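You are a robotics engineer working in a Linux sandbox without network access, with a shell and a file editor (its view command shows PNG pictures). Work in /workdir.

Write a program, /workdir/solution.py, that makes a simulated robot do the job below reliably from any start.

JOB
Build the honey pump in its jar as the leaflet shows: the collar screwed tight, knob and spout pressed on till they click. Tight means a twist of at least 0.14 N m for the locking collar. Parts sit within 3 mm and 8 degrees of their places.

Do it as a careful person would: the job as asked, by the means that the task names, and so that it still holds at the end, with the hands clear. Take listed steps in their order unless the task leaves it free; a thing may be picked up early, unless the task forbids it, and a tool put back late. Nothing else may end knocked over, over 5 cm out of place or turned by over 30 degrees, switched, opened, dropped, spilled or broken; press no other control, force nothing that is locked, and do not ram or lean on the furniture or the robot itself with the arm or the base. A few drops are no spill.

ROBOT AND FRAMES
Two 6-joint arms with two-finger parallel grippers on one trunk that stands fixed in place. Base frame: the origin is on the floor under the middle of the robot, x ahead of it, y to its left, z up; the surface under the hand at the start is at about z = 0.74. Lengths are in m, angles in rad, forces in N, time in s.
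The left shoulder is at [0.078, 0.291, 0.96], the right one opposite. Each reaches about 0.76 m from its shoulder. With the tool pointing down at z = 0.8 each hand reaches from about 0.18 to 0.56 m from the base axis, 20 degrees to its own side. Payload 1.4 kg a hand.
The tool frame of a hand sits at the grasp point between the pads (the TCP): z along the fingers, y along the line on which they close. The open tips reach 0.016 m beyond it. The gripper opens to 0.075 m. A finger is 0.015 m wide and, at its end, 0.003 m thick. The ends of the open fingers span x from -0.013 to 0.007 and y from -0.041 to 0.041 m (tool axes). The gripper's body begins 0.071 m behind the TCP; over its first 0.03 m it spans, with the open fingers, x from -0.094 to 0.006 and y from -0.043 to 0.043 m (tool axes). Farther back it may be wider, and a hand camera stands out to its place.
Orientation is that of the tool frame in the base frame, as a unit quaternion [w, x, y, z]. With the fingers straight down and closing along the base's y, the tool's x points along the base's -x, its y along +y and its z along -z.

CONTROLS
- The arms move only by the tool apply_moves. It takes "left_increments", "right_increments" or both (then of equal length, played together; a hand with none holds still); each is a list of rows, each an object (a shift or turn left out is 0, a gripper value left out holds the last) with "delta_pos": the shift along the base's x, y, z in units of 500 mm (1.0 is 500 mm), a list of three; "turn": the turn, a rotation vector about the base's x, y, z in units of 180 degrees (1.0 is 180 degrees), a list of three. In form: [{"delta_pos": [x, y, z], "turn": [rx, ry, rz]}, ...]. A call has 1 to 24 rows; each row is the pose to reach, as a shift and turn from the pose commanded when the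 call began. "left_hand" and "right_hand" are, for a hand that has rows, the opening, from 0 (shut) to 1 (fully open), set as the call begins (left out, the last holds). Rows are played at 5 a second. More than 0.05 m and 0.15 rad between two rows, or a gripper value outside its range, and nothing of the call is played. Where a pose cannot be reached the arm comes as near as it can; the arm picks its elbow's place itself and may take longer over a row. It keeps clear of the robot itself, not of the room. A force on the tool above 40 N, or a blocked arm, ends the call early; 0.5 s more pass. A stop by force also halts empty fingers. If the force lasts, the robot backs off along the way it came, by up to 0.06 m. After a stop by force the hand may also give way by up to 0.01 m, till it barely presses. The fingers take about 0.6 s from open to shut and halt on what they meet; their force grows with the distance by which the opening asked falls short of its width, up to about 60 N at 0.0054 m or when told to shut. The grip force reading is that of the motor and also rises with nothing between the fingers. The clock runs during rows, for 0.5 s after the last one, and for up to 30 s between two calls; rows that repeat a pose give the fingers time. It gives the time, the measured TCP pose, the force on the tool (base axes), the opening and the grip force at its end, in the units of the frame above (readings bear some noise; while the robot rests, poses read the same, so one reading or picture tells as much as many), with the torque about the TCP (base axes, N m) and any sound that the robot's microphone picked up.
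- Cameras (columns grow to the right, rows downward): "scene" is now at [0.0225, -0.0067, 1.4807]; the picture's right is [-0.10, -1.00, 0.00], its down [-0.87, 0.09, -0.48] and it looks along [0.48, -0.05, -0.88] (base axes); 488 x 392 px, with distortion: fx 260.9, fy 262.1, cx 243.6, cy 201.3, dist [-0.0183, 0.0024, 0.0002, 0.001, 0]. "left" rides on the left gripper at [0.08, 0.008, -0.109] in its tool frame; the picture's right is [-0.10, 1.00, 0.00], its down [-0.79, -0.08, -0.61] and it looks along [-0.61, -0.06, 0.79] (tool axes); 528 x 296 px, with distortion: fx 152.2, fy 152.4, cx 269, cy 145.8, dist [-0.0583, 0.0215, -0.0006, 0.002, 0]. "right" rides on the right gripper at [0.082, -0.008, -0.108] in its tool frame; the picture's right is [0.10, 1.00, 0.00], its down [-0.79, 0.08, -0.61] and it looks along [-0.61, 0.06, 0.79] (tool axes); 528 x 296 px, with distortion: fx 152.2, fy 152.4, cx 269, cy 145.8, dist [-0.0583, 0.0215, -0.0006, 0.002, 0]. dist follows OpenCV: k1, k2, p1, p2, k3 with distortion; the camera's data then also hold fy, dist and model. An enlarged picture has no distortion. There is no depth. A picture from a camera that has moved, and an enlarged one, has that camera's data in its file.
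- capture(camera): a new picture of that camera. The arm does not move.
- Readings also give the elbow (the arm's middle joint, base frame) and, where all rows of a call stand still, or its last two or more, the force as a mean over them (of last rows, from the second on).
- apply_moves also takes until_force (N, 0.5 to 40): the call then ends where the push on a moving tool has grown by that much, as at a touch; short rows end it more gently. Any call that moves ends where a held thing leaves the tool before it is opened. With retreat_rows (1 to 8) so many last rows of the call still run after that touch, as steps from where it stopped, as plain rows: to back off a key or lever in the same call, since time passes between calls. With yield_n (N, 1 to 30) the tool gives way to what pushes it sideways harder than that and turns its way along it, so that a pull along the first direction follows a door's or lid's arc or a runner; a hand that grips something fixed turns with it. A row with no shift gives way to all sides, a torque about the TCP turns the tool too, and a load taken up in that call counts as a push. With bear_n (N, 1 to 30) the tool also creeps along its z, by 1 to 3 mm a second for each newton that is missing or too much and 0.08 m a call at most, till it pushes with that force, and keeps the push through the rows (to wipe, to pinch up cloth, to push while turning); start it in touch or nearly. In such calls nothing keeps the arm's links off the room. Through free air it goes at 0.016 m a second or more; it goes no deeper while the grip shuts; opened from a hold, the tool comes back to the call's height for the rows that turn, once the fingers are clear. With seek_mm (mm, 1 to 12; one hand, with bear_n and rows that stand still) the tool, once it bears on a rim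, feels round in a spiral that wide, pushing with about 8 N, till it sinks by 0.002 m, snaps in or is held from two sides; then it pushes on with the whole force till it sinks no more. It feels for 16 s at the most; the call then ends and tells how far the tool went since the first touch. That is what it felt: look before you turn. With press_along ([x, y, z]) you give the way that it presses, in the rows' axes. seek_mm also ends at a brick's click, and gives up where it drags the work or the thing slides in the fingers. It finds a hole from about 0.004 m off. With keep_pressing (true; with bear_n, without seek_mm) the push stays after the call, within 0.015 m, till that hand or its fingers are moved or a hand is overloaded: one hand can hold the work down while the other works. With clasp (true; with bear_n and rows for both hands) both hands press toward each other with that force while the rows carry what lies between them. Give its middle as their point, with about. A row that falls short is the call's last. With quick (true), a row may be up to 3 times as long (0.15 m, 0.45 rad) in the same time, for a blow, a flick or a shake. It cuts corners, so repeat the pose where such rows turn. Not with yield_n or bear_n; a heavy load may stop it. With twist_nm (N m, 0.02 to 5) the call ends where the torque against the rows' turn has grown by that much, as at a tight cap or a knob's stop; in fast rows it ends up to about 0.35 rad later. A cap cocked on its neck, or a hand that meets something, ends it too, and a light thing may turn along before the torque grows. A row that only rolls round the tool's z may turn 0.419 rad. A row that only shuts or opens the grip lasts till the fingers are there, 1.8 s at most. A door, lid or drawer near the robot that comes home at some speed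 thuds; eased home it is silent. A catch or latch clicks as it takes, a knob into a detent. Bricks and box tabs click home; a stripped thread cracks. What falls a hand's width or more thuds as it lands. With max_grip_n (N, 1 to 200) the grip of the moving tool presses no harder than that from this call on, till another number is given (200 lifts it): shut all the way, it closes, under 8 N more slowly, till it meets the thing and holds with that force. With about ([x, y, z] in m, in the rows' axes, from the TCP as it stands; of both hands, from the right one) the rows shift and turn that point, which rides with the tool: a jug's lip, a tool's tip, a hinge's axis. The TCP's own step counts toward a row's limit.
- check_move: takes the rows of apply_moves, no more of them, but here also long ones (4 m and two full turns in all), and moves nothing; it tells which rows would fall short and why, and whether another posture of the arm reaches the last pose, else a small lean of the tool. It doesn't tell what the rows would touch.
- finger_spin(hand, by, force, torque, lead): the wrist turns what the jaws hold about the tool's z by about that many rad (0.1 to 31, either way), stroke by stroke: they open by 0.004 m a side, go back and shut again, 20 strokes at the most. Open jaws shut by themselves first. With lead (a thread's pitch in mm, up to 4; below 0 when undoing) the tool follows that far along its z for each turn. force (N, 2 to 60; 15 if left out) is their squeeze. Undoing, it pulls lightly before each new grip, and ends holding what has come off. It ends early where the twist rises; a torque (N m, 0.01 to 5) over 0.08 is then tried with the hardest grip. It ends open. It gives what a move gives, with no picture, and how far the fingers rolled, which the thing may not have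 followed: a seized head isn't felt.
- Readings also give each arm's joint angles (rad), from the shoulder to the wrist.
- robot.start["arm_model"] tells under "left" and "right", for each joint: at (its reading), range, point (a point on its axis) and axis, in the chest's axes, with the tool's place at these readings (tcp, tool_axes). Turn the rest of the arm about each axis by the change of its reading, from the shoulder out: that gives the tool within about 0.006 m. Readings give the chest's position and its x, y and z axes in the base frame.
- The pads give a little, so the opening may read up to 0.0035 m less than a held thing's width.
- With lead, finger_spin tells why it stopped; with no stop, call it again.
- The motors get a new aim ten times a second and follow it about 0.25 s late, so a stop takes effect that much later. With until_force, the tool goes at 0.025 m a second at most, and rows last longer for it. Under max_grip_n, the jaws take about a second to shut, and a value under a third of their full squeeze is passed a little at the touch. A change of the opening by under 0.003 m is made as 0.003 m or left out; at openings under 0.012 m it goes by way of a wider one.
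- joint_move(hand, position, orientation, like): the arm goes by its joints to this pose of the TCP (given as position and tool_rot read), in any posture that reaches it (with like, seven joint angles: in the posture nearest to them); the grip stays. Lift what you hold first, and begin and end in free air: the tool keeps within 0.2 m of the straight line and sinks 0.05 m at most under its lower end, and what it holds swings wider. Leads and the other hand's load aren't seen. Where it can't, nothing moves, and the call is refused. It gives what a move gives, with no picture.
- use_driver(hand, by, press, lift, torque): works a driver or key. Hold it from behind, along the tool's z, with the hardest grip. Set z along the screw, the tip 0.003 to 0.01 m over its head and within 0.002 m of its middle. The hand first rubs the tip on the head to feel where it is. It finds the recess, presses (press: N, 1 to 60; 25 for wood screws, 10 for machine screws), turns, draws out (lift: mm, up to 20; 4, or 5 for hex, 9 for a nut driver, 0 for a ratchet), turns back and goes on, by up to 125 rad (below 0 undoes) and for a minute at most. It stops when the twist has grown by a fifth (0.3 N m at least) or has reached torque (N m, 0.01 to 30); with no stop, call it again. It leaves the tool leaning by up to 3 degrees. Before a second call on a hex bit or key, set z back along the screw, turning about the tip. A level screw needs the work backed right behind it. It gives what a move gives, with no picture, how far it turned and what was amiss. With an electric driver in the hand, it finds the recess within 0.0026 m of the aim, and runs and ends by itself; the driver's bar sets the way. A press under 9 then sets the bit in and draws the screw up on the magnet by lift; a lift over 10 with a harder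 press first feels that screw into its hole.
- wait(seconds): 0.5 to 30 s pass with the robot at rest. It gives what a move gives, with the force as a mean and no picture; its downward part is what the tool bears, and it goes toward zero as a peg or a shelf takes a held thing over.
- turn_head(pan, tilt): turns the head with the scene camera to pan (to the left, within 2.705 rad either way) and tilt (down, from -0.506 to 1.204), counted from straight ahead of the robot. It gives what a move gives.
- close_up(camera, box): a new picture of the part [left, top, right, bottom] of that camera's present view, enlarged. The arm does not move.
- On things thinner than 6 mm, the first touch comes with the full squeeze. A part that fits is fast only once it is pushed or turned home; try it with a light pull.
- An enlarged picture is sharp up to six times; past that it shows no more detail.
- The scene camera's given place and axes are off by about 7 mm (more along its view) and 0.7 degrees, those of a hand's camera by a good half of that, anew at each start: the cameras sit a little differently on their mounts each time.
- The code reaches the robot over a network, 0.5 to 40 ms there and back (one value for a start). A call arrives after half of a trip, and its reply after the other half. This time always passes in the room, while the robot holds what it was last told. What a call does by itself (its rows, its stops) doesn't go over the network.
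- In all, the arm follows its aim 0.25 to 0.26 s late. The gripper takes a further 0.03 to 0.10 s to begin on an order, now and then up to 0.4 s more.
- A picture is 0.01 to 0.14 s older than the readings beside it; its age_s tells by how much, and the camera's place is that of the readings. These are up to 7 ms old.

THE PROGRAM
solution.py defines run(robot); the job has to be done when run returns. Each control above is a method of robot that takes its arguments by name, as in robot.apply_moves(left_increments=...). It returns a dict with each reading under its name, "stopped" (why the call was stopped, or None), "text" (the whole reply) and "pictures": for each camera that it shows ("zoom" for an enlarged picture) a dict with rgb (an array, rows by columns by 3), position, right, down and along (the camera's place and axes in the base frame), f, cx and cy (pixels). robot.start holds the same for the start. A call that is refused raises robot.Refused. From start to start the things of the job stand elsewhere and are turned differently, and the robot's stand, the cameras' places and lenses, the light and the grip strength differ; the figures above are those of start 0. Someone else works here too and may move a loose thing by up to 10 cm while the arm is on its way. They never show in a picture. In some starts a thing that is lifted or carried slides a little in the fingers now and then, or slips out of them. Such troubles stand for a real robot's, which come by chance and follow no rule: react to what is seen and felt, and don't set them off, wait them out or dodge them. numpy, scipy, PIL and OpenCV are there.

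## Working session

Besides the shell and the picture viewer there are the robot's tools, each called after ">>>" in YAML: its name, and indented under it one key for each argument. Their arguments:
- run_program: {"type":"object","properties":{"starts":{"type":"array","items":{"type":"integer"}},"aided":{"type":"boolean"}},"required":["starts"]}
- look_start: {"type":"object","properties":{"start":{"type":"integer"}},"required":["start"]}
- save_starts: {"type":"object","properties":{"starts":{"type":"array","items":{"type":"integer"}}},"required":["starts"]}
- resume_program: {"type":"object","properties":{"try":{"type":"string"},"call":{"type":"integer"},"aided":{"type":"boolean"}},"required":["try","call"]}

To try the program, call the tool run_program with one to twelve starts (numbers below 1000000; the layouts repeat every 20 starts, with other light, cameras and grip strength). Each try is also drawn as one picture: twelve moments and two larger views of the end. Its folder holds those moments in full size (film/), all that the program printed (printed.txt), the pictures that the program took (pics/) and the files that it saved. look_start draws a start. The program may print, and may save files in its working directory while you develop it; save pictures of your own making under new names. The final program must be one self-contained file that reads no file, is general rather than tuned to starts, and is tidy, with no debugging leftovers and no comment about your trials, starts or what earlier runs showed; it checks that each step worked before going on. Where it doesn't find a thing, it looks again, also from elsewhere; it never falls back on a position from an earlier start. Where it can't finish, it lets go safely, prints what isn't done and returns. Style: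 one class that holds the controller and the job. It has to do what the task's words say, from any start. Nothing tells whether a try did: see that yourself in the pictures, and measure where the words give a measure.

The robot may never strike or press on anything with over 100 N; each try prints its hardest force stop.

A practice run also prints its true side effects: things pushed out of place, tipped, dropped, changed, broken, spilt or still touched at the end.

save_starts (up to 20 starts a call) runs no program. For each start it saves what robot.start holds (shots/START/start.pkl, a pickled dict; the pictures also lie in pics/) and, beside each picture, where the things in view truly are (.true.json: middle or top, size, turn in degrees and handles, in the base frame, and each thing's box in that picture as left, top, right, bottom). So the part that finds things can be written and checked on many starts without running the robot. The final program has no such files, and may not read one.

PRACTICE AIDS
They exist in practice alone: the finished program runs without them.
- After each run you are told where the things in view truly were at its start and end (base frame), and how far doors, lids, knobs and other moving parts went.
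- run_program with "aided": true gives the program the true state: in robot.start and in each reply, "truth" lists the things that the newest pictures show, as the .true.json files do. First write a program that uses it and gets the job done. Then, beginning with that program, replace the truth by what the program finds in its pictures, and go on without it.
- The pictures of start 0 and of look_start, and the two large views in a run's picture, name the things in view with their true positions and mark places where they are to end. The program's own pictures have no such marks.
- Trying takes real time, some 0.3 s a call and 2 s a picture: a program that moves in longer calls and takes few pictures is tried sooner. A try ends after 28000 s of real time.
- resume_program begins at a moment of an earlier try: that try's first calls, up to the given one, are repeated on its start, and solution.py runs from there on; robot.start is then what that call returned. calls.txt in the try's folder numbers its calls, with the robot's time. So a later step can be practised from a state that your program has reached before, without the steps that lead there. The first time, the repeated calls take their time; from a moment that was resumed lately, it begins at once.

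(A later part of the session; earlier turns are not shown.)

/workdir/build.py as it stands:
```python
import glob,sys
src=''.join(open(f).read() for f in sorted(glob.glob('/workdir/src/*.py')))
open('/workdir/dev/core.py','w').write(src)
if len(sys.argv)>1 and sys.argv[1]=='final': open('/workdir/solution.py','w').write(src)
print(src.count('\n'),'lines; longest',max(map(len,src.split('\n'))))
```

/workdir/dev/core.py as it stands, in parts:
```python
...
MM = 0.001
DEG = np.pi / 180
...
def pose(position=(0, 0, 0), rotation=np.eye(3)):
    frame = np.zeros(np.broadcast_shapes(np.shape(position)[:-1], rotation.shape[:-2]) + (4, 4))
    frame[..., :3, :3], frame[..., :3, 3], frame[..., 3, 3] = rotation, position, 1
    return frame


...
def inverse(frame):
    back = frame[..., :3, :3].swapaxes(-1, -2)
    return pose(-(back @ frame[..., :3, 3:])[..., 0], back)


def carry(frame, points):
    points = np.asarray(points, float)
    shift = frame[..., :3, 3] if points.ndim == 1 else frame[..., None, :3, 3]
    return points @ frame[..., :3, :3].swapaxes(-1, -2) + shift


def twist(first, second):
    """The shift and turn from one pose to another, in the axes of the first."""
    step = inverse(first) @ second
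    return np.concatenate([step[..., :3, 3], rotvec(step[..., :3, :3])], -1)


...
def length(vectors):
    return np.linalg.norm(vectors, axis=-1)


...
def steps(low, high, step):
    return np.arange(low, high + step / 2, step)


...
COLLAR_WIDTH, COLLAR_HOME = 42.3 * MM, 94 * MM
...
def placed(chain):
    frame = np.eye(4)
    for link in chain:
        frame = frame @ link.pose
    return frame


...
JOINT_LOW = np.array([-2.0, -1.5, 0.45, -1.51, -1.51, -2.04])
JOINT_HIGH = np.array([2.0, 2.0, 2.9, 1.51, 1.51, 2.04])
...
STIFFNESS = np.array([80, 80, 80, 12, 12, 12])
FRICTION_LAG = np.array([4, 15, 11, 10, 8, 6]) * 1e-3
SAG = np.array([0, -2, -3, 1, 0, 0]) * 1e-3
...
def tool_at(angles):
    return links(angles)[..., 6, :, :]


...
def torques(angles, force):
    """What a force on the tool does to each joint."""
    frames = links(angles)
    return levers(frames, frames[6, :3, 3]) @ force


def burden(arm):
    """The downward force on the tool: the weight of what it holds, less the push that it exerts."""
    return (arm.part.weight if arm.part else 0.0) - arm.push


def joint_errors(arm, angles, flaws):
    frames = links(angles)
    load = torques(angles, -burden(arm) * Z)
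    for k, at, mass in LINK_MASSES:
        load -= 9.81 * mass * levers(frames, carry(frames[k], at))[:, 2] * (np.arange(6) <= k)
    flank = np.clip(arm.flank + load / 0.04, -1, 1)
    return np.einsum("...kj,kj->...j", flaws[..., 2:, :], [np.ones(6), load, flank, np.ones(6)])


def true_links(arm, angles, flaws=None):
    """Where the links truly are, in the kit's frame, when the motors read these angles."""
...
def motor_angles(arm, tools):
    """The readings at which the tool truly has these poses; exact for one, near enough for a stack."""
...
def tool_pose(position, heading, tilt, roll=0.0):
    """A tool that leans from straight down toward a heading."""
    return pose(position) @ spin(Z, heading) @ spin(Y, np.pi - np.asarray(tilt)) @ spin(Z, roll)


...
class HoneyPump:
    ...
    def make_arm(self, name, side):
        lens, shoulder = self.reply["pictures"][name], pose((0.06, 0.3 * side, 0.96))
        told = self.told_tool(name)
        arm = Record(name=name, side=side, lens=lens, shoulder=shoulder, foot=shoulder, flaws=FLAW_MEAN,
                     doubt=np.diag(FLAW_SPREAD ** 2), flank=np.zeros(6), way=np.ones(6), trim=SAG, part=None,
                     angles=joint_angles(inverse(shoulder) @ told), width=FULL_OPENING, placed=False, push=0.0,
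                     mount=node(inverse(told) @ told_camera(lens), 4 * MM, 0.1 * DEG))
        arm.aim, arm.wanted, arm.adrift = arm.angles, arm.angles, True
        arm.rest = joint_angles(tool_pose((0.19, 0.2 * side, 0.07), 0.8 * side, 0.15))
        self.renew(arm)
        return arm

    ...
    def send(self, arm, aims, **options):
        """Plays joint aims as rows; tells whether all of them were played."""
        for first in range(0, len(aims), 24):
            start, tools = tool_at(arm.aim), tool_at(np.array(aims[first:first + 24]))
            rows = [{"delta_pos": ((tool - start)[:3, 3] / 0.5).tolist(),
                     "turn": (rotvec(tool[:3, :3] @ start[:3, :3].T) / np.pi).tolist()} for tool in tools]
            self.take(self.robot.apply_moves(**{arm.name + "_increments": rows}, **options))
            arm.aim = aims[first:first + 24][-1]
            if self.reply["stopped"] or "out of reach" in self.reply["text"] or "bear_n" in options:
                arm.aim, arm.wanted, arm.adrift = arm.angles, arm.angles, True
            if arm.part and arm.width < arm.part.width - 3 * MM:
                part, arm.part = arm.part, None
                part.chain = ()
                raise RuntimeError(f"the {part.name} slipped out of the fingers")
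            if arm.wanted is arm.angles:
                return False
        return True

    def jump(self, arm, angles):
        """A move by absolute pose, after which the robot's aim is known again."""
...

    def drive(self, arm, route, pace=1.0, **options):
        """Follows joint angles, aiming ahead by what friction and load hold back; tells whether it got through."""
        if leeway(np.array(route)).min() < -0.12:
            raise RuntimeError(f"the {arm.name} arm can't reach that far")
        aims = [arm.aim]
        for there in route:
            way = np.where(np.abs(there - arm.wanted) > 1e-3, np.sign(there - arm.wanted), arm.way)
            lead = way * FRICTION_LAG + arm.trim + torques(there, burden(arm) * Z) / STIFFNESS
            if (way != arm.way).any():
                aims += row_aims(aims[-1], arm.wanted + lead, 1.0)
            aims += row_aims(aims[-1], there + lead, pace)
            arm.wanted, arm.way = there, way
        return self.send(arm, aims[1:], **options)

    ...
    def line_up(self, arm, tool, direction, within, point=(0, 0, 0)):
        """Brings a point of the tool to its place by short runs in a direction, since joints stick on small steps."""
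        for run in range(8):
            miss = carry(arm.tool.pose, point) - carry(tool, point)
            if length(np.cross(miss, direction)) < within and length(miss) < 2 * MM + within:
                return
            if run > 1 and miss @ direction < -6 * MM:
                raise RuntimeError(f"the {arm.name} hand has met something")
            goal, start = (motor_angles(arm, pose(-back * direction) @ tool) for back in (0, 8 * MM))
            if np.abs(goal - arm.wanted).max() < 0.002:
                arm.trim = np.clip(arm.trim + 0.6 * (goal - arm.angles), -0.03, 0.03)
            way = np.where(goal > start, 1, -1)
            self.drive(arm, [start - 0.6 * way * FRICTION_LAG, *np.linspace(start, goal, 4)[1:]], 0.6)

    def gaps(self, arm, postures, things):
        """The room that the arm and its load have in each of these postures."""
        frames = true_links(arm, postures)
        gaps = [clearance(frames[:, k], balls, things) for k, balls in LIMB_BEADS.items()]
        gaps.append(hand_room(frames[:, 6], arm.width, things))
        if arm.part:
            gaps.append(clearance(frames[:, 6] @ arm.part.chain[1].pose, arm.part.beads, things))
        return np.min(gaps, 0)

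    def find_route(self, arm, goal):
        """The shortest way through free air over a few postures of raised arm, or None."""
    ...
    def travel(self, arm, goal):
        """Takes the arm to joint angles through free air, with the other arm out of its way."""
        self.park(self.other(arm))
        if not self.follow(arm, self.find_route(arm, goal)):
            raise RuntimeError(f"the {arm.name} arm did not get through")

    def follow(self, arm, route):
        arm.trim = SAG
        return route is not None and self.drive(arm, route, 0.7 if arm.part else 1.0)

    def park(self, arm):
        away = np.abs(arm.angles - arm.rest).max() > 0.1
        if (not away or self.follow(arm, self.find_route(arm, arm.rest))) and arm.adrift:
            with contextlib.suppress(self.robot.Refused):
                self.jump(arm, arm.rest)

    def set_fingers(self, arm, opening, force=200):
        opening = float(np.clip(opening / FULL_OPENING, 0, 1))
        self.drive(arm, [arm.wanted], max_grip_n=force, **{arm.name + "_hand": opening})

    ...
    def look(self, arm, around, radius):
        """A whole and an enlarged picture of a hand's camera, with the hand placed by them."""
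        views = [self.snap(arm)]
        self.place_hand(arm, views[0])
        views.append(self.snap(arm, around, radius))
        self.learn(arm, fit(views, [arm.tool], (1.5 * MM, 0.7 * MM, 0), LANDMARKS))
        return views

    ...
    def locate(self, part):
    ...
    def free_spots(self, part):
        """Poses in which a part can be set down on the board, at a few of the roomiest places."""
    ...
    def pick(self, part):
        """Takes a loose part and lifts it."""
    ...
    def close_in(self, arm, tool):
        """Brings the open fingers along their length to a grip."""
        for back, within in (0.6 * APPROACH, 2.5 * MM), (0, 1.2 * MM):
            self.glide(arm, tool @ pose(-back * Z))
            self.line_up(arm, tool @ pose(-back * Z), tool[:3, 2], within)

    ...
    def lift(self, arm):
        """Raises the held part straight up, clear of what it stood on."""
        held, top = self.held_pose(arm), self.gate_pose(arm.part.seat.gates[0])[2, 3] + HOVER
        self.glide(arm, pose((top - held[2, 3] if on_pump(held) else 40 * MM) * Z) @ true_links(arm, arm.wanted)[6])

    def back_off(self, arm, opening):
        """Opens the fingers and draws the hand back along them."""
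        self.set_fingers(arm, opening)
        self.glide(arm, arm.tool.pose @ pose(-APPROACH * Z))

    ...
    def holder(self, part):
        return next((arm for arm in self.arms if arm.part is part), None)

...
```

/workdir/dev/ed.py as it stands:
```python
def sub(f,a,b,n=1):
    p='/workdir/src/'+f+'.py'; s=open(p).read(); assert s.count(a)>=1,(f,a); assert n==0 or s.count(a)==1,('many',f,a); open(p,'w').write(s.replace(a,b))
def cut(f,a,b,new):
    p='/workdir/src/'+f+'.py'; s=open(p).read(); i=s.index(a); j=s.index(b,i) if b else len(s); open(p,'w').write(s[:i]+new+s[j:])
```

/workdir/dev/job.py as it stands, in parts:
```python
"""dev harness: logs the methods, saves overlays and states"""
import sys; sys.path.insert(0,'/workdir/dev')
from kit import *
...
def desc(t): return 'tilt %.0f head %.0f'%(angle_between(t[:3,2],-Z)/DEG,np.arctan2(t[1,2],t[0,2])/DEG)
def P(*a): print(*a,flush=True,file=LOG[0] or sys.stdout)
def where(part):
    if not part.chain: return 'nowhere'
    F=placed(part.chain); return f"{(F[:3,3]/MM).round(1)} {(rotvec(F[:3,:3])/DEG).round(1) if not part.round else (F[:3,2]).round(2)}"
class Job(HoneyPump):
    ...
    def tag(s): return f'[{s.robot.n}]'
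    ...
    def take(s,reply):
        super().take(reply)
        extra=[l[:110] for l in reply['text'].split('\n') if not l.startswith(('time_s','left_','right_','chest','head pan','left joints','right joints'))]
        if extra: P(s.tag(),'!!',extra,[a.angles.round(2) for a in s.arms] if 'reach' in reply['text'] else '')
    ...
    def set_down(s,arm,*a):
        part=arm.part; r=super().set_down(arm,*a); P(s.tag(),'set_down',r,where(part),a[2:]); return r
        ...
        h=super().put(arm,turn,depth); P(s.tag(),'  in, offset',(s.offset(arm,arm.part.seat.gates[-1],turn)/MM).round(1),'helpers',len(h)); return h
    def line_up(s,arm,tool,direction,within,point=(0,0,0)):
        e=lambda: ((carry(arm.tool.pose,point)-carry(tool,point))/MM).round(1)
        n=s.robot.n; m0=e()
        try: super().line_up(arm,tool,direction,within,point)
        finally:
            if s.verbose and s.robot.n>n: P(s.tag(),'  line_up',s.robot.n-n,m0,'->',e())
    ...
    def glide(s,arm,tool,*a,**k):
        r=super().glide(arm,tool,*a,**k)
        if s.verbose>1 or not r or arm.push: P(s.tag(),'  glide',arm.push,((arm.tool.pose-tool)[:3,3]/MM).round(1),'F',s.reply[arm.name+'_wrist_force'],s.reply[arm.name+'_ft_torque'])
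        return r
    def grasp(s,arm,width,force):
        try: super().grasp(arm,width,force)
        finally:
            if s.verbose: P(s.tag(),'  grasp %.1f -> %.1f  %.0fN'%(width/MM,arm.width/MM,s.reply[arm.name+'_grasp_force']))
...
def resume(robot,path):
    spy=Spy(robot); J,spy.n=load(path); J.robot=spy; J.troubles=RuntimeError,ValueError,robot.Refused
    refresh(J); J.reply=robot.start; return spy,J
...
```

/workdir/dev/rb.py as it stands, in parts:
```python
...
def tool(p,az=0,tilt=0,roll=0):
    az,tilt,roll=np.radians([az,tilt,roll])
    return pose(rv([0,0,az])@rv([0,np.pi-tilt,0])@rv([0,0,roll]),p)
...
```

```bash
cd /workdir && python3 - <<'E'
import sys; sys.path.insert(0,'dev')
from ed import *
sub('g_control','way=np.ones(6), trim=SAG, part=None,','way=np.ones(6), part=None,')
sub('g_control','lead = way * FRICTION_LAG + arm.trim + torques','lead = way * FRICTION_LAG + SAG + torques')
cut('g_control','    def line_up','    def gaps','''    def trim(self, arm, share):
        """The robot's aim drifts off the one that is reckoned here; a share of what the arm missed is put down to that."""
        arm.aim = arm.aim + share * np.clip(arm.angles - arm.wanted, -0.06, 0.06)

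    def line_up(self, arm, tool, direction, within, point=(0, 0, 0)):
        """Brings a point of the tool to its place by short runs in a direction, since joints stick on small steps."""
        for run in range(8):
            miss = carry(arm.tool.pose, point) - carry(tool, point)
            if length(np.cross(miss, direction)) < within and length(miss) < 2 * MM + within:
                return
            if run > 2 and miss @ direction < -6 * MM:
                raise RuntimeError(f"the {arm.name} hand has met something")
            self.trim(arm, 0.7 if length(carry(inverse(true_links(arm, arm.wanted)[6]) @ arm.tool.pose, point) - point)
                      > 2 * MM else 0.35)
            goal, start = (motor_angles(arm, pose(-back * direction) @ tool) for back in (0, 8 * MM))
            way = np.where(goal > start, 1, -1)
            self.drive(arm, [start - 0.6 * way * FRICTION_LAG, *np.linspace(start, goal, 4)[1:]], 0.6)

''')
sub('g_control','''        arm.trim = SAG
        return route is not None and self.drive(arm, route, 0.7 if arm.part else 1.0)
''','''        arrived = route is not None and self.drive(arm, route, 0.7 if arm.part else 1.0)
        self.trim(arm, 0.5 * arrived)
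        return arrived
''')
# simpler gain rule
cut('g_control','            self.trim(arm, 0.7 if','            goal, start = (motor','''            self.trim(arm, 0.7 if length(miss) > 2 * MM else 0.35)
''')
E
python3 build.py; cat > solution.py <<'E'
import sys; sys.path.insert(0,'/workdir/dev')
from job import *
import job
def run(robot):
    job.LOG[0]=open('log.txt','w')
    spy,J=resume(robot,'041_start9/second_ball'); J.references=True; J.verbose=1
    def rep(arm,tag):
        t=twist(tool_at(arm.angles),tool_at(arm.aim)); r=J.reply
        P(J.tag(),tag,'t',r['time_s'],'pos',(arm.tool.pose[:3,3]/MM).round(1),desc(arm.tool.pose),'lag %.0f %.2f'%(length(t[:3])/MM,length(t[3:])),(arm.aim-arm.angles).round(2),'F',r[arm.name+'_wrist_force'],r[arm.name+'_ft_torque'])
    p=J.kit.spring; J.locate(p); J.pick(p); arm=J.holder(p); J.lift(arm); J.set_down(arm,J.free_spots(p)); J.park(arm)
    arm=J.arms[1]
    for tilt in (25,55):
        T=tool_pose((-.11,-.03,.016),0.3,tilt*DEG); J.set_fingers(arm,0,8)
        J.travel(arm,motor_angles(arm,pose(.04*Z)@T)); J.look(arm,T[:3,3],.05); J.glide(arm,pose(-.004*Z)@T); rep(arm,'touch')
        for push in range(8,49,4):
            arm.push=push; ok=J.drive(arm,[arm.wanted],.25); rep(arm,push)
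            if not ok: P(J.reply['text'][-900:]); break
        arm.push=0; J.glide(arm,pose(.02*Z)@T); J.glide(arm,pose(-.004*Z)@T); rep(arm,'touch')
        for n in (5,24):
            J.send(arm,[arm.aim]*n,bear_n=30,press_along=[0,0,-1]); rep(arm,'bear %d'%n)
        J.send(arm,[arm.aim]*2); rep(arm,'after')
        J.glide(arm,pose(.05*Z)@T); J.park(arm)
E
```

```text
1883 lines; longest 126
```

>>> resume_program:
  try: "041_start9"
  call: 234

```text
start 9: the program ran to its end; ended at 511 s after 58 calls; force stops 2, the hardest at 42 N; side effects: none; picture: runs/043_start9/film.png
truly, at the start (base frame, m): pump body middle [0.41, 0.084, 0.81], turned 174.0 degrees; valve ball middle [0.39, 0.02, 0.768], turned -90.0 degrees; valve ball middle [0.39, -0.07, 0.768], turned -90.0 degrees; pump spring middle [0.62, -0.08, 0.781], turned -118.0 degrees; pump plunger middle [0.431, -0.006, 0.796], turned 148.0 degrees; jar lid middle [0.564, -0.38, 0.768], turned 127.0 degrees; portion ring middle [0.425, -0.136, 0.759], turned -97.0 degrees; locking collar middle [0.356, -0.33, 0.767], turned -176.0 degrees; pump knob middle [0.645, -0.233, 0.752], turned 101.0 degrees; pump spout middle [0.346, -0.449, 0.754], turned -147.0 degrees; honey jar middle [0.515, -0.185, 0.799], turned -90.0 degrees; pump board middle [0.485, -0.185, 0.77], turned -90.0 degrees
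truly, at the end (base frame, m): pump body middle [0.516, -0.184, 0.814], turned -90.0 degrees; pump spring middle [0.369, -0.111, 0.781], turned -132.0 degrees; pump plunger middle [0.431, -0.006, 0.796], turned 148.0 degrees; jar lid middle [0.564, -0.38, 0.768], turned 127.0 degrees; portion ring middle [0.425, -0.136, 0.759], turned -97.0 degrees; locking collar middle [0.356, -0.33, 0.767], turned -176.0 degrees; pump knob middle [0.645, -0.233, 0.752], turned 101.0 degrees; pump spout middle [0.346, -0.449, 0.754], turned -147.0 degrees; green staff t-shirt middle [0.5, -0.605, 0.784], its own corners (two of the hem, then the upper outer ends) [[0.404, -0.623, 0.742], [0.515, -0.589, 0.741], [0.406, -0.703, 0.749], [0.424, -0.543, 0.741]], the middle of its top edge [0.606, -0.635, 0.746], 12% lying open
```

```bash
cd /workdir && sed 's/  */ /g; s/\[ /[/g; s/ \]/]/g' runs/043_start9/log.txt | grep -v "^left_\|^right_\|^chest\|^head" | cut -c1-220
```

```text
[237] confirm spring right 0.36 0.8/0 [-0. 0. 0. 0. -0. 0.6]
[237] plan spring left [2.22 0.79] w 22.0 tilt 60 head -49 at [105.6 105. 55.] [0. -0. -1.] 1s
[242] confirm spring left 0.24 0.6/0 [-0.2 0.3 -0. -0. -0. -3.4]
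[244] line_up 1 [3.9 -0.7 0.3] -> [1.1 -0.9 -1.1]
[247] grasp 22.0 -> 21.1 15N
[253] set_down True [-144.9 75.2 53.8] [0. 0. -1.] ()
[260] touch t 452.8 pos [-112.5 -31.8 17.7] tilt 25 head 17 lag 11 0.01 [0.01 0.04 0. -0.03 -0.01 0.01] F [-3.0, -0.7, 11.7] [0.02, 0.11, 0.04]
[261] 8 t 454.1 pos [-112.8 -32. 17.7] tilt 25 head 17 lag 38 0.10 [0.01 0.07 0.02 0.01 -0. 0.01] F [-2.3, -1.0, 18.9] [-0.02, 0.11, 0.04]
[262] 12 t 455.0 pos [-112.9 -32.1 17.6] tilt 25 head 17 lag 53 0.15 [0.01 0.09 0.03 0.03 -0. 0.01] F [-3.2, -1.2, 24.6] [0.01, 0.1, 0.02]
[263] 16 t 456.0 pos [-112. -31.5 17.7] tilt 25 head 17 lag 67 0.20 [0.01 0.1 0.04 0.05 -0. 0.01] F [-4.4, -1.2, 27.9] [-0.02, 0.08, 0.04]
[264] 20 t 456.9 pos [-112.2 -31.4 15.7] tilt 25 head 17 lag 78 0.23 [0. 0.11 0.05 0.07 -0. 0.01] F [-3.3, -1.3, 28.4] [0.01, 0.02, -0.03]
[265] 24 t 457.9 pos [-114.4 -31.8 15.4] tilt 25 head 17 lag 89 0.27 [0. 0.12 0.06 0.09 0. 0.01] F [-3.7, -1.6, 31.3] [0.07, 0.03, 0.0]
[266] 28 t 458.8 pos [-115.1 -32. 15.1] tilt 24 head 17 lag 103 0.32 [0. 0.14 0.07 0.11 0. 0.01] F [-3.7, -0.6, 33.6] [0.03, 0.03, -0.02]
[267] !! ['stops so far: 1, the hardest at 42 N', 'stopped in row 2 (right hand): the force on the tool passed its limit at 42 N (the readings are from after the'] 
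[267] 32 t 460.0 pos [-102.3 -29.2 24.6] tilt 27 head 16 lag 0 0.00 [0. 0. 0. 0. 0. 0.] F [-0.5, 0.5, 0.5] [0.04, -0.03, -0.01]
e: [-0.1, -0.8, 0.1]
right joints allow a turn about the tool's z of: [2.094, -2.094]
stops so far: 1, the hardest at 42 N
stopped in row 2 (right hand): the force on the tool passed its limit at 42 N (the readings are from after the stop); the commanded pose is now the measured one
[268] !! ['stops so far: 1, the hardest at 42 N'] 
[269] !! ['stops so far: 2, the hardest at 42 N', 'stopped in row 4 (right hand): the force on the tool passed its limit at 40 N (the readings are from after the'] 
[269] glide 0 [-12.4 -3.7 6.5] F [-1.2, 0.3, 2.7] [0.01, 0.0, 0.0]
[269] touch t 462.8 pos [-122.4 -33.7 18.5] tilt 22 head 17 lag 0 0.00 [0. 0. 0. 0. 0. 0.] F [-1.2, 0.3, 2.7] [0.01, 0.0, 0.0]
[270] !! ['stops so far: 2, the hardest at 42 N'] 
[270] bear 5 t 464.4 pos [-122.5 -33.7 16.7] tilt 22 head 17 lag 0 0.00 [0. 0. 0. 0. 0. 0.] F [-9.2, -2.0, 25.7] [0.02, 0.14, 0.0]
[271] !! ['stops so far: 2, the hardest at 42 N'] 
[271] bear 24 t 469.7 pos [-122.6 -33.7 16.3] tilt 22 head 17 lag 0 0.00 [0. 0. 0. 0. 0. 0.] F [-10.8, -2.8, 30.6] [0.0, 0.16, 0.05]
[272] !! ['stops so far: 2, the hardest at 42 N'] 
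[272] after t 470.6 pos [-122.6 -33.7 16.3] tilt 22 head 17 lag 0 0.00 [0. 0. 0. 0. 0. 0.] F [-10.5, -2.6, 30.6] [0.0, 0.18, 0.01]
[273] !! ['stops so far: 2, the hardest at 42 N'] 
[274] !! ['stops so far: 2, the hardest at 42 N'] 
[275] !! ['stops so far: 2, the hardest at 42 N'] 
[276] !! ['stops so far: 2, the hardest at 42 N'] 
[277] !! ['stops so far: 2, the hardest at 42 N'] 
[280] !! ['stops so far: 2, the hardest at 42 N'] 
[280] touch t 484.4 pos [-106.9 -28.6 14.7] tilt 56 head 17 lag 3 0.01 [0. 0.02 -0.01 -0.01 -0.01 0.] F [-0.8, -0.3, 1.5] [-0.01, 0.04, 0.07]
[281] !! ['stops so far: 2, the hardest at 42 N'] 
[281] 8 t 486.1 pos [-104.6 -27. 15.] tilt 56 head 17 lag 50 0.17 [-0. 0.04 0.02 0.11 -0. 0.] F [0.2, -0.4, 6.8] [0.01, -0.05, 0.05]
[282] !! ['stops so far: 2, the hardest at 42 N'] 
[282] 12 t 487.2 pos [-103.4 -26.8 15.3] tilt 56 head 17 lag 72 0.25 [-0. 0.06 0.03 0.17 -0.01 0.] F [-0.4, 0.8, 9.5] [0.03, -0.05, 0.02]
[283] !! ['stops so far: 2, the hardest at 42 N'] 
[283] 16 t 488.4 pos [-104.7 -26.6 14.] tilt 56 head 17 lag 94 0.32 [-0. 0.07 0.03 0.22 -0.01 0.] F [-0.1, -0.6, 12.7] [0.06, -0.12, 0.02]
[284] !! ['stops so far: 3, the hardest at 42 N', 'stopped in row 3 (right hand): the arm was blocked (hand on something outside); the commanded pose is now the '] 
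[284] 20 t 490.2 pos [-93.1 -23.8 26.1] tilt 59 head 17 lag 0 0.00 [0. 0. 0. 0. 0. 0.] F [-0.4, 0.4, 0.5] [-0.02, -0.05, -0.01]
.392, 0.916, 0.031]
right joints allow a turn about the tool's z of: [2.094, -1.92]
stops so far: 3, the hardest at 42 N
stopped in row 3 (right hand): the arm was blocked (hand on something outside); the commanded pose is now the measured one
[285] !! ['stops so far: 3, the hardest at 42 N'] 
[286] !! ['stops so far: 3, the hardest at 42 N'] 
[286] touch t 494.3 pos [-107.2 -27.3 14.4] tilt 55 head 18 lag 4 0.01 [-0.01 0.02 -0.01 -0.01 0. -0.01] F [0.1, 0.9, 3.3] [0.02, -0.02, -0.03]
[287] !! ['stops so far: 3, the hardest at 42 N'] 
[287] bear 5 t 495.8 pos [-88.2 -22.6 11.9] tilt 61 head 17 lag 0 0.00 [0. 0. 0. 0. 0. 0.] F [-6.3, -2.6, 35.7] [-1.46, 4.96, 0.08]
[288] !! ['stops so far: 3, the hardest at 42 N'] 
[288] bear 24 t 501.2 pos [-88.2 -22.6 12.1] tilt 61 head 17 lag 0 0.00 [0. 0. 0. 0. 0. 0.] F [-3.4, 0.3, 30.4] [-1.25, 4.22, -0.12]
[289] !! ['stops so far: 3, the hardest at 42 N'] 
[289] after t 502.1 pos [-88.2 -22.6 12.1] tilt 61 head 17 lag 0 0.00 [0. 0. 0. 0. 0. 0.] F [-3.6, 0.4, 29.7] [-1.23, 4.23, -0.12]
[290] !! ['stops so far: 3, the hardest at 42 N'] 
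[291] !! ['stops so far: 3, the hardest at 42 N'] 
[292] !! ['stops so far: 3, the hardest at 42 N'] 
```

```bash
cd /workdir
cat > solution.py <<'E'
import sys; sys.path.insert(0,'/workdir/dev')
from job import *
import job
def run(robot):
    job.LOG[0]=open('log.txt','w')
    spy,J=resume(robot,'041_start9/second_ball'); J.references=True; J.verbose=1
    def rep(arm,tag):
        t=twist(tool_at(arm.angles),tool_at(arm.aim)); r=J.reply
        P(J.tag(),tag,'t',r['time_s'],'pos',(arm.tool.pose[:3,3]/MM).round(1),desc(arm.tool.pose),'lag %.0f %.2f'%(length(t[:3])/MM,length(t[3:])),(arm.aim-arm.angles).round(2),'F',r[arm.name+'_wrist_force'],r[arm.name+'_ft_torque'])
    J.park(J.arms[0]); arm=J.arms[1]
    T=tool_pose((-.11,-.03,.014),0.3,45*DEG); J.set_fingers(arm,0,8)
    J.travel(arm,motor_angles(arm,pose(.04*Z)@T)); J.look(arm,T[:3,3],.05); J.glide(arm,pose(-.002*Z)@T); rep(arm,'touch')
    for push in range(8,49,4):
        arm.push=push; ok=J.drive(arm,[arm.wanted]); rep(arm,push)
        if not ok or J.reply['right_wrist_force'][2]>32: break
    arm.push=0; J.drive(arm,[arm.wanted]); rep(arm,'ease'); J.glide(arm,pose(.02*Z)@T); rep(arm,'up')
    for o in (dict(bear_n=10),dict(bear_n=5,seek_mm=4)):
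        J.glide(arm,pose(-.001*Z)@T); rep(arm,'touch')
        J.send(arm,[arm.aim]*(2 if 'seek_mm' in o else 10),press_along=[0,0,-1],**o); rep(arm,'bear')
        J.send(arm,[arm.aim]*2); rep(arm,'after')
        try: J.jump(arm,arm.angles); rep(arm,'jump')
        except robot.Refused as e: P('refused',e)
        J.glide(arm,pose(.02*Z)@T); rep(arm,'up')
    J.glide(arm,pose(.05*Z)@T); J.park(arm)
E
python3 - <<'E'
s=open('/workdir/dev/job.py').read()
s=s.replace("'left joints','right joints'))]","'left joints','right joints','stops so far'))]").replace("l[:110]","l[:170]")
open('/workdir/dev/job.py','w').write(s)
E
```

```text
(no output)
```

>>> resume_program:
  try: "041_start9"
  call: 234

```text
start 9: the program ran to its end; ended at 441 s after 24 calls; force stops 2, the hardest at 41 N; side effects: none; picture: runs/044_start9/film.png
truly, at the start (base frame, m): pump body middle [0.41, 0.084, 0.81], turned 174.0 degrees; valve ball middle [0.39, 0.02, 0.768], turned -90.0 degrees; valve ball middle [0.39, -0.07, 0.768], turned -90.0 degrees; pump spring middle [0.62, -0.08, 0.781], turned -118.0 degrees; pump plunger middle [0.431, -0.006, 0.796], turned 148.0 degrees; jar lid middle [0.564, -0.38, 0.768], turned 127.0 degrees; portion ring middle [0.425, -0.136, 0.759], turned -97.0 degrees; locking collar middle [0.356, -0.33, 0.767], turned -176.0 degrees; pump knob middle [0.645, -0.233, 0.752], turned 101.0 degrees; pump spout middle [0.346, -0.449, 0.754], turned -147.0 degrees; honey jar middle [0.515, -0.185, 0.799], turned -90.0 degrees; pump board middle [0.485, -0.185, 0.77], turned -90.0 degrees
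truly, at the end (base frame, m): pump body middle [0.516, -0.184, 0.814], turned -90.0 degrees; pump spring middle [0.62, -0.08, 0.781], turned -118.0 degrees; pump plunger middle [0.431, -0.006, 0.796], turned 148.0 degrees; jar lid middle [0.564, -0.38, 0.768], turned 127.0 degrees; portion ring middle [0.425, -0.136, 0.759], turned -97.0 degrees; locking collar middle [0.356, -0.33, 0.767], turned -176.0 degrees; pump knob middle [0.645, -0.233, 0.752], turned 101.0 degrees; pump spout middle [0.346, -0.449, 0.754], turned -147.0 degrees; green staff t-shirt middle [0.5, -0.605, 0.784], its own corners (two of the hem, then the upper outer ends) [[0.404, -0.623, 0.742], [0.515, -0.589, 0.741], [0.406, -0.703, 0.749], [0.424, -0.543, 0.741]], the middle of its top edge [0.606, -0.635, 0.746], 12% lying open
```

```bash
cd /workdir && sed 's/  */ /g; s/\[ /[/g; s/ \]/]/g' runs/044_start9/log.txt | grep -v "^left_\|^right_\|^chest\|^head" | cut -c1-260
```

```text
[239] touch t 411.6 pos [-109.9 -29.6 16.5] tilt 46 head 17 lag 10 0.02 [0. 0.03 0. -0.02 -0. -0.01] F [-4.6, -1.4, 9.5] [0.01, 0.06, 0.01]
[240] 8 t 412.6 pos [-106.1 -28.8 16.2] tilt 47 head 17 lag 55 0.18 [0. 0.05 0.02 0.11 -0.01 -0.] F [-0.1, 0.3, 8.6] [0.04, -0.03, 0.01]
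[241] 12 t 413.3 pos [-105.1 -28.6 16.7] tilt 47 head 17 lag 77 0.26 [0. 0.06 0.03 0.16 -0. -0.01] F [-0.3, 0.0, 12.7] [0.03, -0.07, 0.0]
[242] 16 t 414.0 pos [-105.3 -27.9 16.] tilt 47 head 17 lag 96 0.32 [-0. 0.08 0.04 0.21 -0.01 -0.01] F [-1.4, -0.6, 13.3] [0.02, -0.06, -0.01]
[243] 20 t 414.8 pos [-101.4 -26.9 16.9] tilt 47 head 17 lag 120 0.40 [0. 0.08 0.06 0.26 -0.01 -0.] F [-0.2, 0.6, 18.1] [0.08, -0.11, 0.01]
[244] !! ['stopped in row 1 (right hand): the arm was blocked (hand on something outside); the commanded pose is now the measured one'] 
[244] 24 t 416.0 pos [-87.5 -23.6 26.6] tilt 51 head 17 lag 0 0.00 [0. 0. 0. 0. 0. 0.] F [0.2, -0.6, 0.0] [0.03, -0.06, -0.03]
[245] ease t 416.8 pos [-99.8 -25.7 16.1] tilt 48 head 17 lag 2 0.01 [-0. 0.01 0.01 -0.03 -0. -0.01] F [-0.5, -0.5, 3.1] [0.01, 0.02, 0.04]
[246] up t 418.9 pos [-122.4 -30.9 25.1] tilt 42 head 18 lag 25 0.08 [-0.01 -0.02 -0.01 -0.05 0. -0.] F [-0.2, 0.9, -1.1] [-0.02, -0.01, 0.0]
[247] !! ['stopped in row 4 (right hand): the force on the tool passed its limit at 41 N (the readings are from after the stop); the commanded pose is now the measured one'] 
[247] glide 0 [-14.7 -1.7 4.2] F [0.0, 0.8, 2.7] [-0.03, 0.04, -0.03]
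[247] touch t 420.5 pos [-124.7 -31.7 17.2] tilt 42 head 18 lag 0 0.00 [0. 0. 0. 0. 0. 0.] F [0.0, 0.8, 2.7] [-0.03, 0.04, -0.03]
[248] bear t 423.1 pos [-124.6 -31.6 17.] tilt 43 head 18 lag 0 0.00 [0. 0. 0. 0. 0. 0.] F [-6.4, -0.7, 10.4] [-0.01, 0.05, 0.01]
[249] after t 424.0 pos [-124.6 -31.6 17.] tilt 43 head 18 lag 0 0.00 [0. 0. 0. 0. 0. 0.] F [-6.1, -1.2, 10.3] [-0.04, 0.03, -0.01]
[250] jump t 424.8 pos [-124.6 -31.5 17.4] tilt 43 head 18 lag 0 0.00 [-0. 0. 0. -0. 0. -0.] F [-2.7, -0.4, 4.7] [-0.01, 0.05, 0.01]
[251] up t 426.1 pos [-107.7 -30.6 36.3] tilt 45 head 17 lag 7 0.02 [0. -0.01 -0.01 0.01 -0.01 0.] F [-0.4, -0.1, -0.9] [0.01, -0.04, -0.04]
[252] !! ['stopped in row 4 (right hand): the force on the tool passed its limit at 40 N (the readings are from after the stop); the commanded pose is now the measured one'] 
[252] glide 0 [-1.7 -1.5 4.2] F [-1.9, -0.6, 2.8] [0.01, 0.02, 0.02]
[252] touch t 427.6 pos [-111.7 -31.5 17.2] tilt 45 head 17 lag 0 0.00 [0. 0. 0. 0. 0. 0.] F [-1.9, -0.6, 2.8] [0.01, 0.02, 0.02]
[253] !! ['the right tool went since the first touch: [0.0106, 0.0021, -0.0006]'] 
[253] bear t 431.5 pos [-101.4 -28.9 15.7] tilt 49 head 17 lag 0 0.00 [0. 0. 0. 0. 0. 0.] F [-0.3, 0.9, 3.2] [-0.01, 0.0, -0.01]
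[254] after t 432.4 pos [-101.4 -28.9 15.7] tilt 49 head 17 lag 0 0.00 [0. 0. 0. 0. 0. 0.] F [-0.1, -0.8, 5.0] [0.03, 0.05, -0.01]
[255] jump t 433.2 pos [-100.7 -28.8 16.8] tilt 49 head 17 lag 1 0.00 [0. 0. -0. 0. -0. 0.] F [-0.3, -0.5, 0.1] [-0.02, -0.02, -0.02]
[256] up t 435.7 pos [-107.3 -29.8 36.6] tilt 46 head 17 lag 7 0.01 [-0. -0.01 -0.02 0.03 0.01 -0.] F [1.0, -0.7, -1.4] [-0.03, -0.03, -0.01]
```

```bash
cd /workdir && cat runs/040_start3/solution.py | head -40; cat runs/040_start3/printed.txt | sed 's/  */ /g; s/\[ /[/g; s/ \]/]/g' | cut -c1-220 | head -30
```

```text
import sys; sys.path.insert(0,'/workdir/dev')
from job import *
def run(robot):
    t0=time.time(); spy,J=resume(robot,'039_start3/spout_on'); J.verbose=1
    arm=J.arms[1]; part=arm.part; turn=np.eye(4); depth=.016
    def rep(t):
        P(J.tag(),t,desc(arm.tool.pose),(J.held_pose(arm)[:3,3]/MM).round(1),(J.held_pose(arm)[:2,2]/DEG).round(1),'F',J.reply[arm.name+'_wrist_force'],'T',J.reply[arm.name+'_ft_torque'])
        V=[J.snap(h,np.array([0,-.026,.11]),.03) for h in J.arms+[J.scene]]; J.shot(V,str(t),names=['x']); P({k:(spy.truth[k]['centre'],spy.truth[k]['tilt'],spy.truth[k]['foot_top_z']) for k in('spout','body') if k in spy.truth})
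    try:
        rep('on')
        for f in (15,30,36,42):
            J.drive(arm,[motor_angles(arm,J.tool_over(arm,part.seat.gates[-1],turn,-depth))]*3,.3,push=-f*Z); rep(f)
            if 'snap' in J.reply['text']: break
        J.drive(arm,[arm.angles]); rep(0)
    except Exception: traceback.print_exc(file=sys.stdout)
    flush_shots(); print(spy.t,time.time()-t0)
[649] on tilt 63 head 90 [-0.4 -27. 111.1] [0. -0.6] F [0.6, 0.2, -1.3] T [-0.04, -0.08, 0.02]
{'spout': ([0.378, -0.111, 0.88], 2, [0.848, 0.911]), 'body': ([0.415, -0.085, 0.814], 0, [0.758, 0.87])}
[653] 15 tilt 62 head 91 [-1.2 -27.4 106.6] [1.5 0.4] F [1.1, -1.4, 11.6] T [0.05, 0.09, -0.03]
{'spout': ([0.378, -0.11, 0.879], 3, [0.847, 0.912]), 'body': ([0.415, -0.085, 0.814], 0, [0.758, 0.87])}
[657] 30 tilt 61 head 91 [-3.8 -27.7 103.3] [2.1 0.8] F [0.6, -0.8, 25.2] T [0.01, 0.07, 0.02]
{'spout': ([0.378, -0.11, 0.879], 3, [0.846, 0.912]), 'body': ([0.415, -0.085, 0.814], 0, [0.758, 0.87])}
[661] !! None ['heard: snap'] 
[661] 36 tilt 60 head 91 [-5.1 -28.1 97.4] [1.2 1.8] F [-0.8, -0.9, 30.7] T [-0.44, -0.27, -0.13]
{'spout': ([0.378, -0.11, 0.876], 0, [0.846, 0.907]), 'body': ([0.415, -0.085, 0.814], 0, [0.758, 0.87])}
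[665] 0 tilt 62 head 90 [-0.7 -26.4 107.7] [-0.6 0.3] F [0.1, 1.2, 3.3] T [-0.31, -0.12, 0.19]
{'spout': ([0.378, -0.11, 0.876], 0, [0.846, 0.907]), 'body': ([0.415, -0.085, 0.814], 0, [0.758, 0.87])}
{'close_up': [15, 12.8], 'apply_moves': [4, 30.1]} 45.00732350349426
```

```bash
cd /workdir && python3 - <<'E'
import sys; sys.path.insert(0,'dev')
from ed import *
sub('e_arm','''def joint_errors''','''def yielding(arm, angles):
    """How far the aim has to lie beyond these angles for the soft joints to hold them."""
    return SAG + torques(angles, burden(arm) * Z) / STIFFNESS


def joint_errors''')
sub('g_control','        arm.aim, arm.wanted, arm.adrift = arm.angles, arm.angles, True\n        arm.rest','        arm.aim = arm.wanted = arm.angles\n        arm.rest')
cut('g_control','            if self.reply["stopped"] or','    def drive','''            halted = self.reply["stopped"] or "out of reach" in self.reply["text"] or "bear_n" in options
            if halted:
                arm.push = 0.0
                self.jump(arm, arm.angles)
            if arm.part and arm.width < arm.part.width - 3 * MM:
                part, arm.part = arm.part, None
                part.chain = ()
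                raise RuntimeError(f"the {part.name} slipped out of the fingers")
            if halted:
                return False
        return True

    def jump(self, arm, angles):
        """A move by absolute pose, after which the robot's aim is known again."""
        arm.aim = arm.wanted = angles
        aim = np.clip(angles + yielding(arm, angles), JOINT_LOW, JOINT_HIGH)
        tool, side = arm.shoulder @ tool_at(aim), arm.side
        turn = np.roll(Rotation.from_matrix(tool[:3, :3]).as_quat(), 1)
        like = [-side * aim[0], aim[1], 0.0, aim[2], aim[3], np.pi / 2 + side * aim[4], -side * aim[5]]
        with contextlib.suppress(self.robot.Refused):
            self.take(self.robot.joint_move(hand=arm.name, position=tool[:3, 3].tolist(), orientation=turn.tolist(),
                                            like=list(map(float, like))))
            arm.aim = aim

''')
sub('g_control','lead = way * FRICTION_LAG + SAG + torques(there, burden(arm) * Z) / STIFFNESS','lead = way * FRICTION_LAG + yielding(arm, there)')
cut('g_control','        away = np.abs(arm.angles - arm.rest)','    def set_fingers','''        if np.abs(arm.angles - arm.rest).max() > 0.1:
            self.follow(arm, self.find_route(arm, arm.rest))

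''')
E
python3 build.py; cat > solution.py <<'E'
import sys; sys.path.insert(0,'/workdir/dev')
from job import *
import job
def run(robot):
    job.LOG[0]=open('log.txt','w')
    spy,J=resume(robot,'041_start9/second_ball'); J.references=True; J.verbose=1
    def rep(arm,tag):
        t=twist(tool_at(arm.angles),tool_at(arm.aim)); r=J.reply
        P(J.tag(),tag,'t',r['time_s'],'pos',(arm.tool.pose[:3,3]/MM).round(1),desc(arm.tool.pose),'lag %.0f %.2f'%(length(t[:3])/MM,length(t[3:])),(arm.aim-arm.angles).round(2),'F',r[arm.name+'_wrist_force'],r[arm.name+'_ft_torque'])
    J.park(J.arms[0]); arm=J.arms[1]; p=J.kit.collar
    J.locate(p); T=placed(p.chain)[:3,3]; T=tool_pose(T+.016*Z,0.3,50*DEG)@pose(np.array([2,0,-6])*MM)
    J.set_fingers(arm,.056); J.travel(arm,motor_angles(arm,T@pose(-.045*Z))); J.look(arm,T[:3,3],.05); J.close_in(arm,T); J.grasp(arm,COLLAR_WIDTH,60); rep(arm,'held')
    for push in range(8,49,4):
        arm.push=push; ok=J.drive(arm,[arm.wanted],.25); rep(arm,push)
        if not ok or J.reply['right_wrist_force'][2]>32: break
    arm.push=0; J.drive(arm,[arm.wanted]); rep(arm,'ease'); J.back_off(arm,.056); rep(arm,'off'); J.park(arm)
E
```

```text
1890 lines; longest 126
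```

>>> resume_program:
  try: "041_start9"
  call: 234

```text
start 9: the program crashed; ended at 418 s after 7 calls; force stops 0; side effects: none; picture: runs/045_start9/film.png
truly, at the start (base frame, m): pump body middle [0.41, 0.084, 0.81], turned 174.0 degrees; valve ball middle [0.39, 0.02, 0.768], turned -90.0 degrees; valve ball middle [0.39, -0.07, 0.768], turned -90.0 degrees; pump spring middle [0.62, -0.08, 0.781], turned -118.0 degrees; pump plunger middle [0.431, -0.006, 0.796], turned 148.0 degrees; jar lid middle [0.564, -0.38, 0.768], turned 127.0 degrees; portion ring middle [0.425, -0.136, 0.759], turned -97.0 degrees; locking collar middle [0.356, -0.33, 0.767], turned -176.0 degrees; pump knob middle [0.645, -0.233, 0.752], turned 101.0 degrees; pump spout middle [0.346, -0.449, 0.754], turned -147.0 degrees; honey jar middle [0.515, -0.185, 0.799], turned -90.0 degrees; pump board middle [0.485, -0.185, 0.77], turned -90.0 degrees
truly, at the end (base frame, m): pump body middle [0.516, -0.184, 0.814], turned -90.0 degrees; pump spring middle [0.62, -0.08, 0.781], turned -118.0 degrees; pump plunger middle [0.431, -0.006, 0.796], turned 148.0 degrees; jar lid middle [0.564, -0.38, 0.768], turned 127.0 degrees; portion ring middle [0.425, -0.136, 0.759], turned -97.0 degrees; locking collar middle [0.356, -0.33, 0.767], turned -176.0 degrees; pump knob middle [0.645, -0.233, 0.752], turned 101.0 degrees; pump spout middle [0.346, -0.449, 0.754], turned -147.0 degrees; pump board middle [0.485, -0.185, 0.77], turned -90.0 degrees; honey jar middle [0.515, -0.185, 0.799], turned -90.0 degrees; green staff t-shirt middle [0.5, -0.605, 0.784], its own corners (two of the hem, then the upper outer ends) [[0.404, -0.623, 0.742],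 [0.515, -0.589, 0.741], [0.406, -0.703, 0.749], [0.424, -0.543, 0.741]], the middle of its top edge [0.606, -0.635, 0.746], 12% lying open
Traceback (most recent call last):
  File "solution.py", line 12, in run
    J.set_fingers(arm,.056); J.travel(arm,motor_angles(arm,T@pose(-.045*Z))); J.look(arm,T[:3,3],.05); J.close_in(arm,T); J.grasp(arm,COLLAR_WIDTH,60); rep(arm,'held')
                             ~~~~~~~~^^^^^^^^^^^^^^^^^^^^^^^^^^^^^^^^^^^^^^^
  File "/workdir/dev/core.py", line 1236, in travel
    raise RuntimeError(f"the {arm.name} arm did not get through")
RuntimeError: the right arm did not get through
```

```bash
cd /workdir && sed 's/  */ /g; s/\[ /[/g; s/ \]/]/g' runs/045_start9/log.txt | grep -v "^left_\|^right_\|^chest\|^head" | cut -c1-260
```

```text
[237] confirm collar right 0.45 1.2/0 [-0.1 -0.1 0. 0. 0. 47.6]
[240] !! ["right hand out of reach, approached as far as the arm can: row 13 (row 13: the arm would meet the robot's body; short by 0.013 m and 0.035 rad)"] [array([0.8 , 0.09, 1.52, 1.39, -0.02, 0.01]), array([-0.36, -0.07, 2.95, -0.53, 0.44, -0.44])]
```

```bash
cd /workdir && python3 - <<'E'
s=open('solution.py').read()
i=s.index('    J.park(J.arms[0]); arm'); j=s.index('    for push')
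s=s[:i]+'''    J.park(J.arms[1]); arm=J.arms[0]; p=J.kit.plunger
    J.locate(p); T=placed(p.chain)[:3,3]; T=tool_pose(T+.072*Z,-.7,55*DEG)@pose(np.array([2,0,-6])*MM); P(motor_angles(arm,T))
    J.set_fingers(arm,.024); J.travel(arm,motor_angles(arm,T@pose(-.045*Z))); J.look(arm,T[:3,3],.05); J.close_in(arm,T); J.grasp(arm,.0097,60); rep(arm,'held')
'''+s[j:].replace('.056','.024')
open('solution.py','w').write(s)
E
```

```text
(no output)
```

>>> resume_program:
  try: "041_start9"
  call: 234

```text
start 9: the program ran to its end; ended at 454 s after 28 calls; force stops 0; side effects: none; picture: runs/046_start9/film.png
truly, at the start (base frame, m): pump body middle [0.41, 0.084, 0.81], turned 174.0 degrees; valve ball middle [0.39, 0.02, 0.768], turned -90.0 degrees; valve ball middle [0.39, -0.07, 0.768], turned -90.0 degrees; pump spring middle [0.62, -0.08, 0.781], turned -118.0 degrees; pump plunger middle [0.431, -0.006, 0.796], turned 148.0 degrees; jar lid middle [0.564, -0.38, 0.768], turned 127.0 degrees; portion ring middle [0.425, -0.136, 0.759], turned -97.0 degrees; locking collar middle [0.356, -0.33, 0.767], turned -176.0 degrees; pump knob middle [0.645, -0.233, 0.752], turned 101.0 degrees; pump spout middle [0.346, -0.449, 0.754], turned -147.0 degrees; honey jar middle [0.515, -0.185, 0.799], turned -90.0 degrees; pump board middle [0.485, -0.185, 0.77], turned -90.0 degrees
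truly, at the end (base frame, m): pump body middle [0.516, -0.184, 0.814], turned -90.0 degrees; pump spring middle [0.62, -0.08, 0.781], turned -118.0 degrees; pump plunger middle [0.433, -0.011, 0.796], turned 148.0 degrees; jar lid middle [0.564, -0.38, 0.768], turned 127.0 degrees; portion ring middle [0.425, -0.136, 0.759], turned -97.0 degrees; locking collar middle [0.356, -0.33, 0.767], turned -176.0 degrees; pump knob middle [0.645, -0.233, 0.752], turned 101.0 degrees; pump spout middle [0.346, -0.449, 0.754], turned -147.0 degrees; green staff t-shirt middle [0.5, -0.605, 0.784], its own corners (two of the hem, then the upper outer ends) [[0.404, -0.623, 0.742], [0.515, -0.589, 0.741], [0.406, -0.703, 0.749], [0.424, -0.543, 0.741]], the middle of its top edge [0.606, -0.635, 0.746], 12% lying open
```

```bash
cd /workdir && sed 's/  */ /g; s/\[ /[/g; s/ \]/]/g' runs/046_start9/log.txt | grep -v "^left_\|^right_\|^chest\|^head" | cut -c1-260
```

```text
[238] confirm plunger right 0.30 1.0/0 [0. -0.3 0. 0. -0. 16.]
[-0.6869 0.4868 2.1904 -0.4886 -0.0157 -0.0237]
[246] line_up 2 [1.7 -2.7 0.7] -> [1.6 1.7 1.]
[251] line_up 4 [1.9 2.4 0.9] -> [-0.2 -0.8 -0.5]
[253] grasp 9.7 -> 8.9 50N
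[253] held t 439.2 pos [-89.1 180.9 73.8] tilt 55 head -40 lag 3 0.01 [-0. 0.01 -0.01 -0.01 0. -0.] F [-2.0, 0.9, 0.3] [0.01, 0.06, 0.03]
[254] 8 t 441.1 pos [-89.7 180.7 73.6] tilt 55 head -40 lag 59 0.18 [0. 0.05 0.02 0.11 -0. 0.] F [-2.6, 0.8, 10.6] [0.16, 0.06, 0.03]
[255] 12 t 442.4 pos [-90.2 181.1 73.3] tilt 55 head -40 lag 89 0.27 [0. 0.07 0.04 0.16 0. -0.] F [-1.9, 2.0, 12.9] [0.2, 0.07, 0.02]
[256] 16 t 443.8 pos [-90. 180.4 73.4] tilt 55 head -40 lag 117 0.36 [0. 0.09 0.06 0.21 0. -0.] F [-2.7, 2.7, 18.9] [0.25, 0.12, 0.03]
[257] !! ['stopped in row 4 (left hand): the arm was blocked; the commanded pose is now the measured one'] 
[258] 20 t 446.4 pos [-87.7 179.3 75.5] tilt 56 head -40 lag 5 0.02 [0. -0. -0. -0.02 -0. 0.] F [0.5, -0.2, 0.0] [0.01, 0.04, -0.02]
[259] ease t 447.1 pos [-86.7 178.6 75.7] tilt 56 head -40 lag 6 0.02 [-0. 0.01 -0.01 -0.03 0.01 -0.01] F [-1.5, 0.6, -0.2] [-0.01, 0.03, -0.03]
[261] off t 449.8 pos [-112.6 199.7 102.9] tilt 58 head -40 lag 5 0.01 [-0. -0.02 0.01 0.02 0.01 -0.] F [0.5, -1.0, -0.2] [-0.04, -0.01, 0.03]
```

```bash
cd /workdir && python3 - <<'E'
import sys; sys.path.insert(0,'dev')
from ed import *
sub('g_control','or "bear_n" in options','or "seek_mm" in options')
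s=open('solution.py').read()
i=s.index('    for push'); j=s.index("J.back_off(arm")
s=s[:i]+'''    q=arm.wanted
    for ff in (1,0):
      for push in (10,14,18,22,26,30):
        arm.push=push*ff; ok=J.drive(arm,[q]*4,1,bear_n=push,press_along=[0,0,-1]); rep(arm,push)
        if not ok: break
      arm.push=0; J.jump(arm,q); rep(arm,'ease')
    '''+s[j:]
open('solution.py','w').write(s)
E
python3 build.py
```

```text
1890 lines; longest 126
```

>>> resume_program:
  try: "041_start9"
  call: 234

```text
start 9: the program ran to its end; ended at 455 s after 31 calls; force stops 0; side effects: none; picture: runs/047_start9/film.png
truly, at the start (base frame, m): pump body middle [0.41, 0.084, 0.81], turned 174.0 degrees; valve ball middle [0.39, 0.02, 0.768], turned -90.0 degrees; valve ball middle [0.39, -0.07, 0.768], turned -90.0 degrees; pump spring middle [0.62, -0.08, 0.781], turned -118.0 degrees; pump plunger middle [0.431, -0.006, 0.796], turned 148.0 degrees; jar lid middle [0.564, -0.38, 0.768], turned 127.0 degrees; portion ring middle [0.425, -0.136, 0.759], turned -97.0 degrees; locking collar middle [0.356, -0.33, 0.767], turned -176.0 degrees; pump knob middle [0.645, -0.233, 0.752], turned 101.0 degrees; pump spout middle [0.346, -0.449, 0.754], turned -147.0 degrees; honey jar middle [0.515, -0.185, 0.799], turned -90.0 degrees; pump board middle [0.485, -0.185, 0.77], turned -90.0 degrees
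truly, at the end (base frame, m): pump body middle [0.516, -0.184, 0.814], turned -90.0 degrees; pump spring middle [0.62, -0.08, 0.781], turned -118.0 degrees; pump plunger middle [0.453, -0.027, 0.763], turned -98.0 degrees; jar lid middle [0.564, -0.38, 0.768], turned 127.0 degrees; portion ring middle [0.425, -0.136, 0.759], turned -97.0 degrees; locking collar middle [0.356, -0.33, 0.767], turned -176.0 degrees; pump knob middle [0.645, -0.233, 0.752], turned 101.0 degrees; pump spout middle [0.346, -0.449, 0.754], turned -147.0 degrees; green staff t-shirt middle [0.5, -0.605, 0.784], its own corners (two of the hem, then the upper outer ends) [[0.404, -0.623, 0.742], [0.515, -0.589, 0.741], [0.406, -0.703, 0.749], [0.424, -0.543, 0.741]], the middle of its top edge [0.606, -0.635, 0.746], 12% lying open
```

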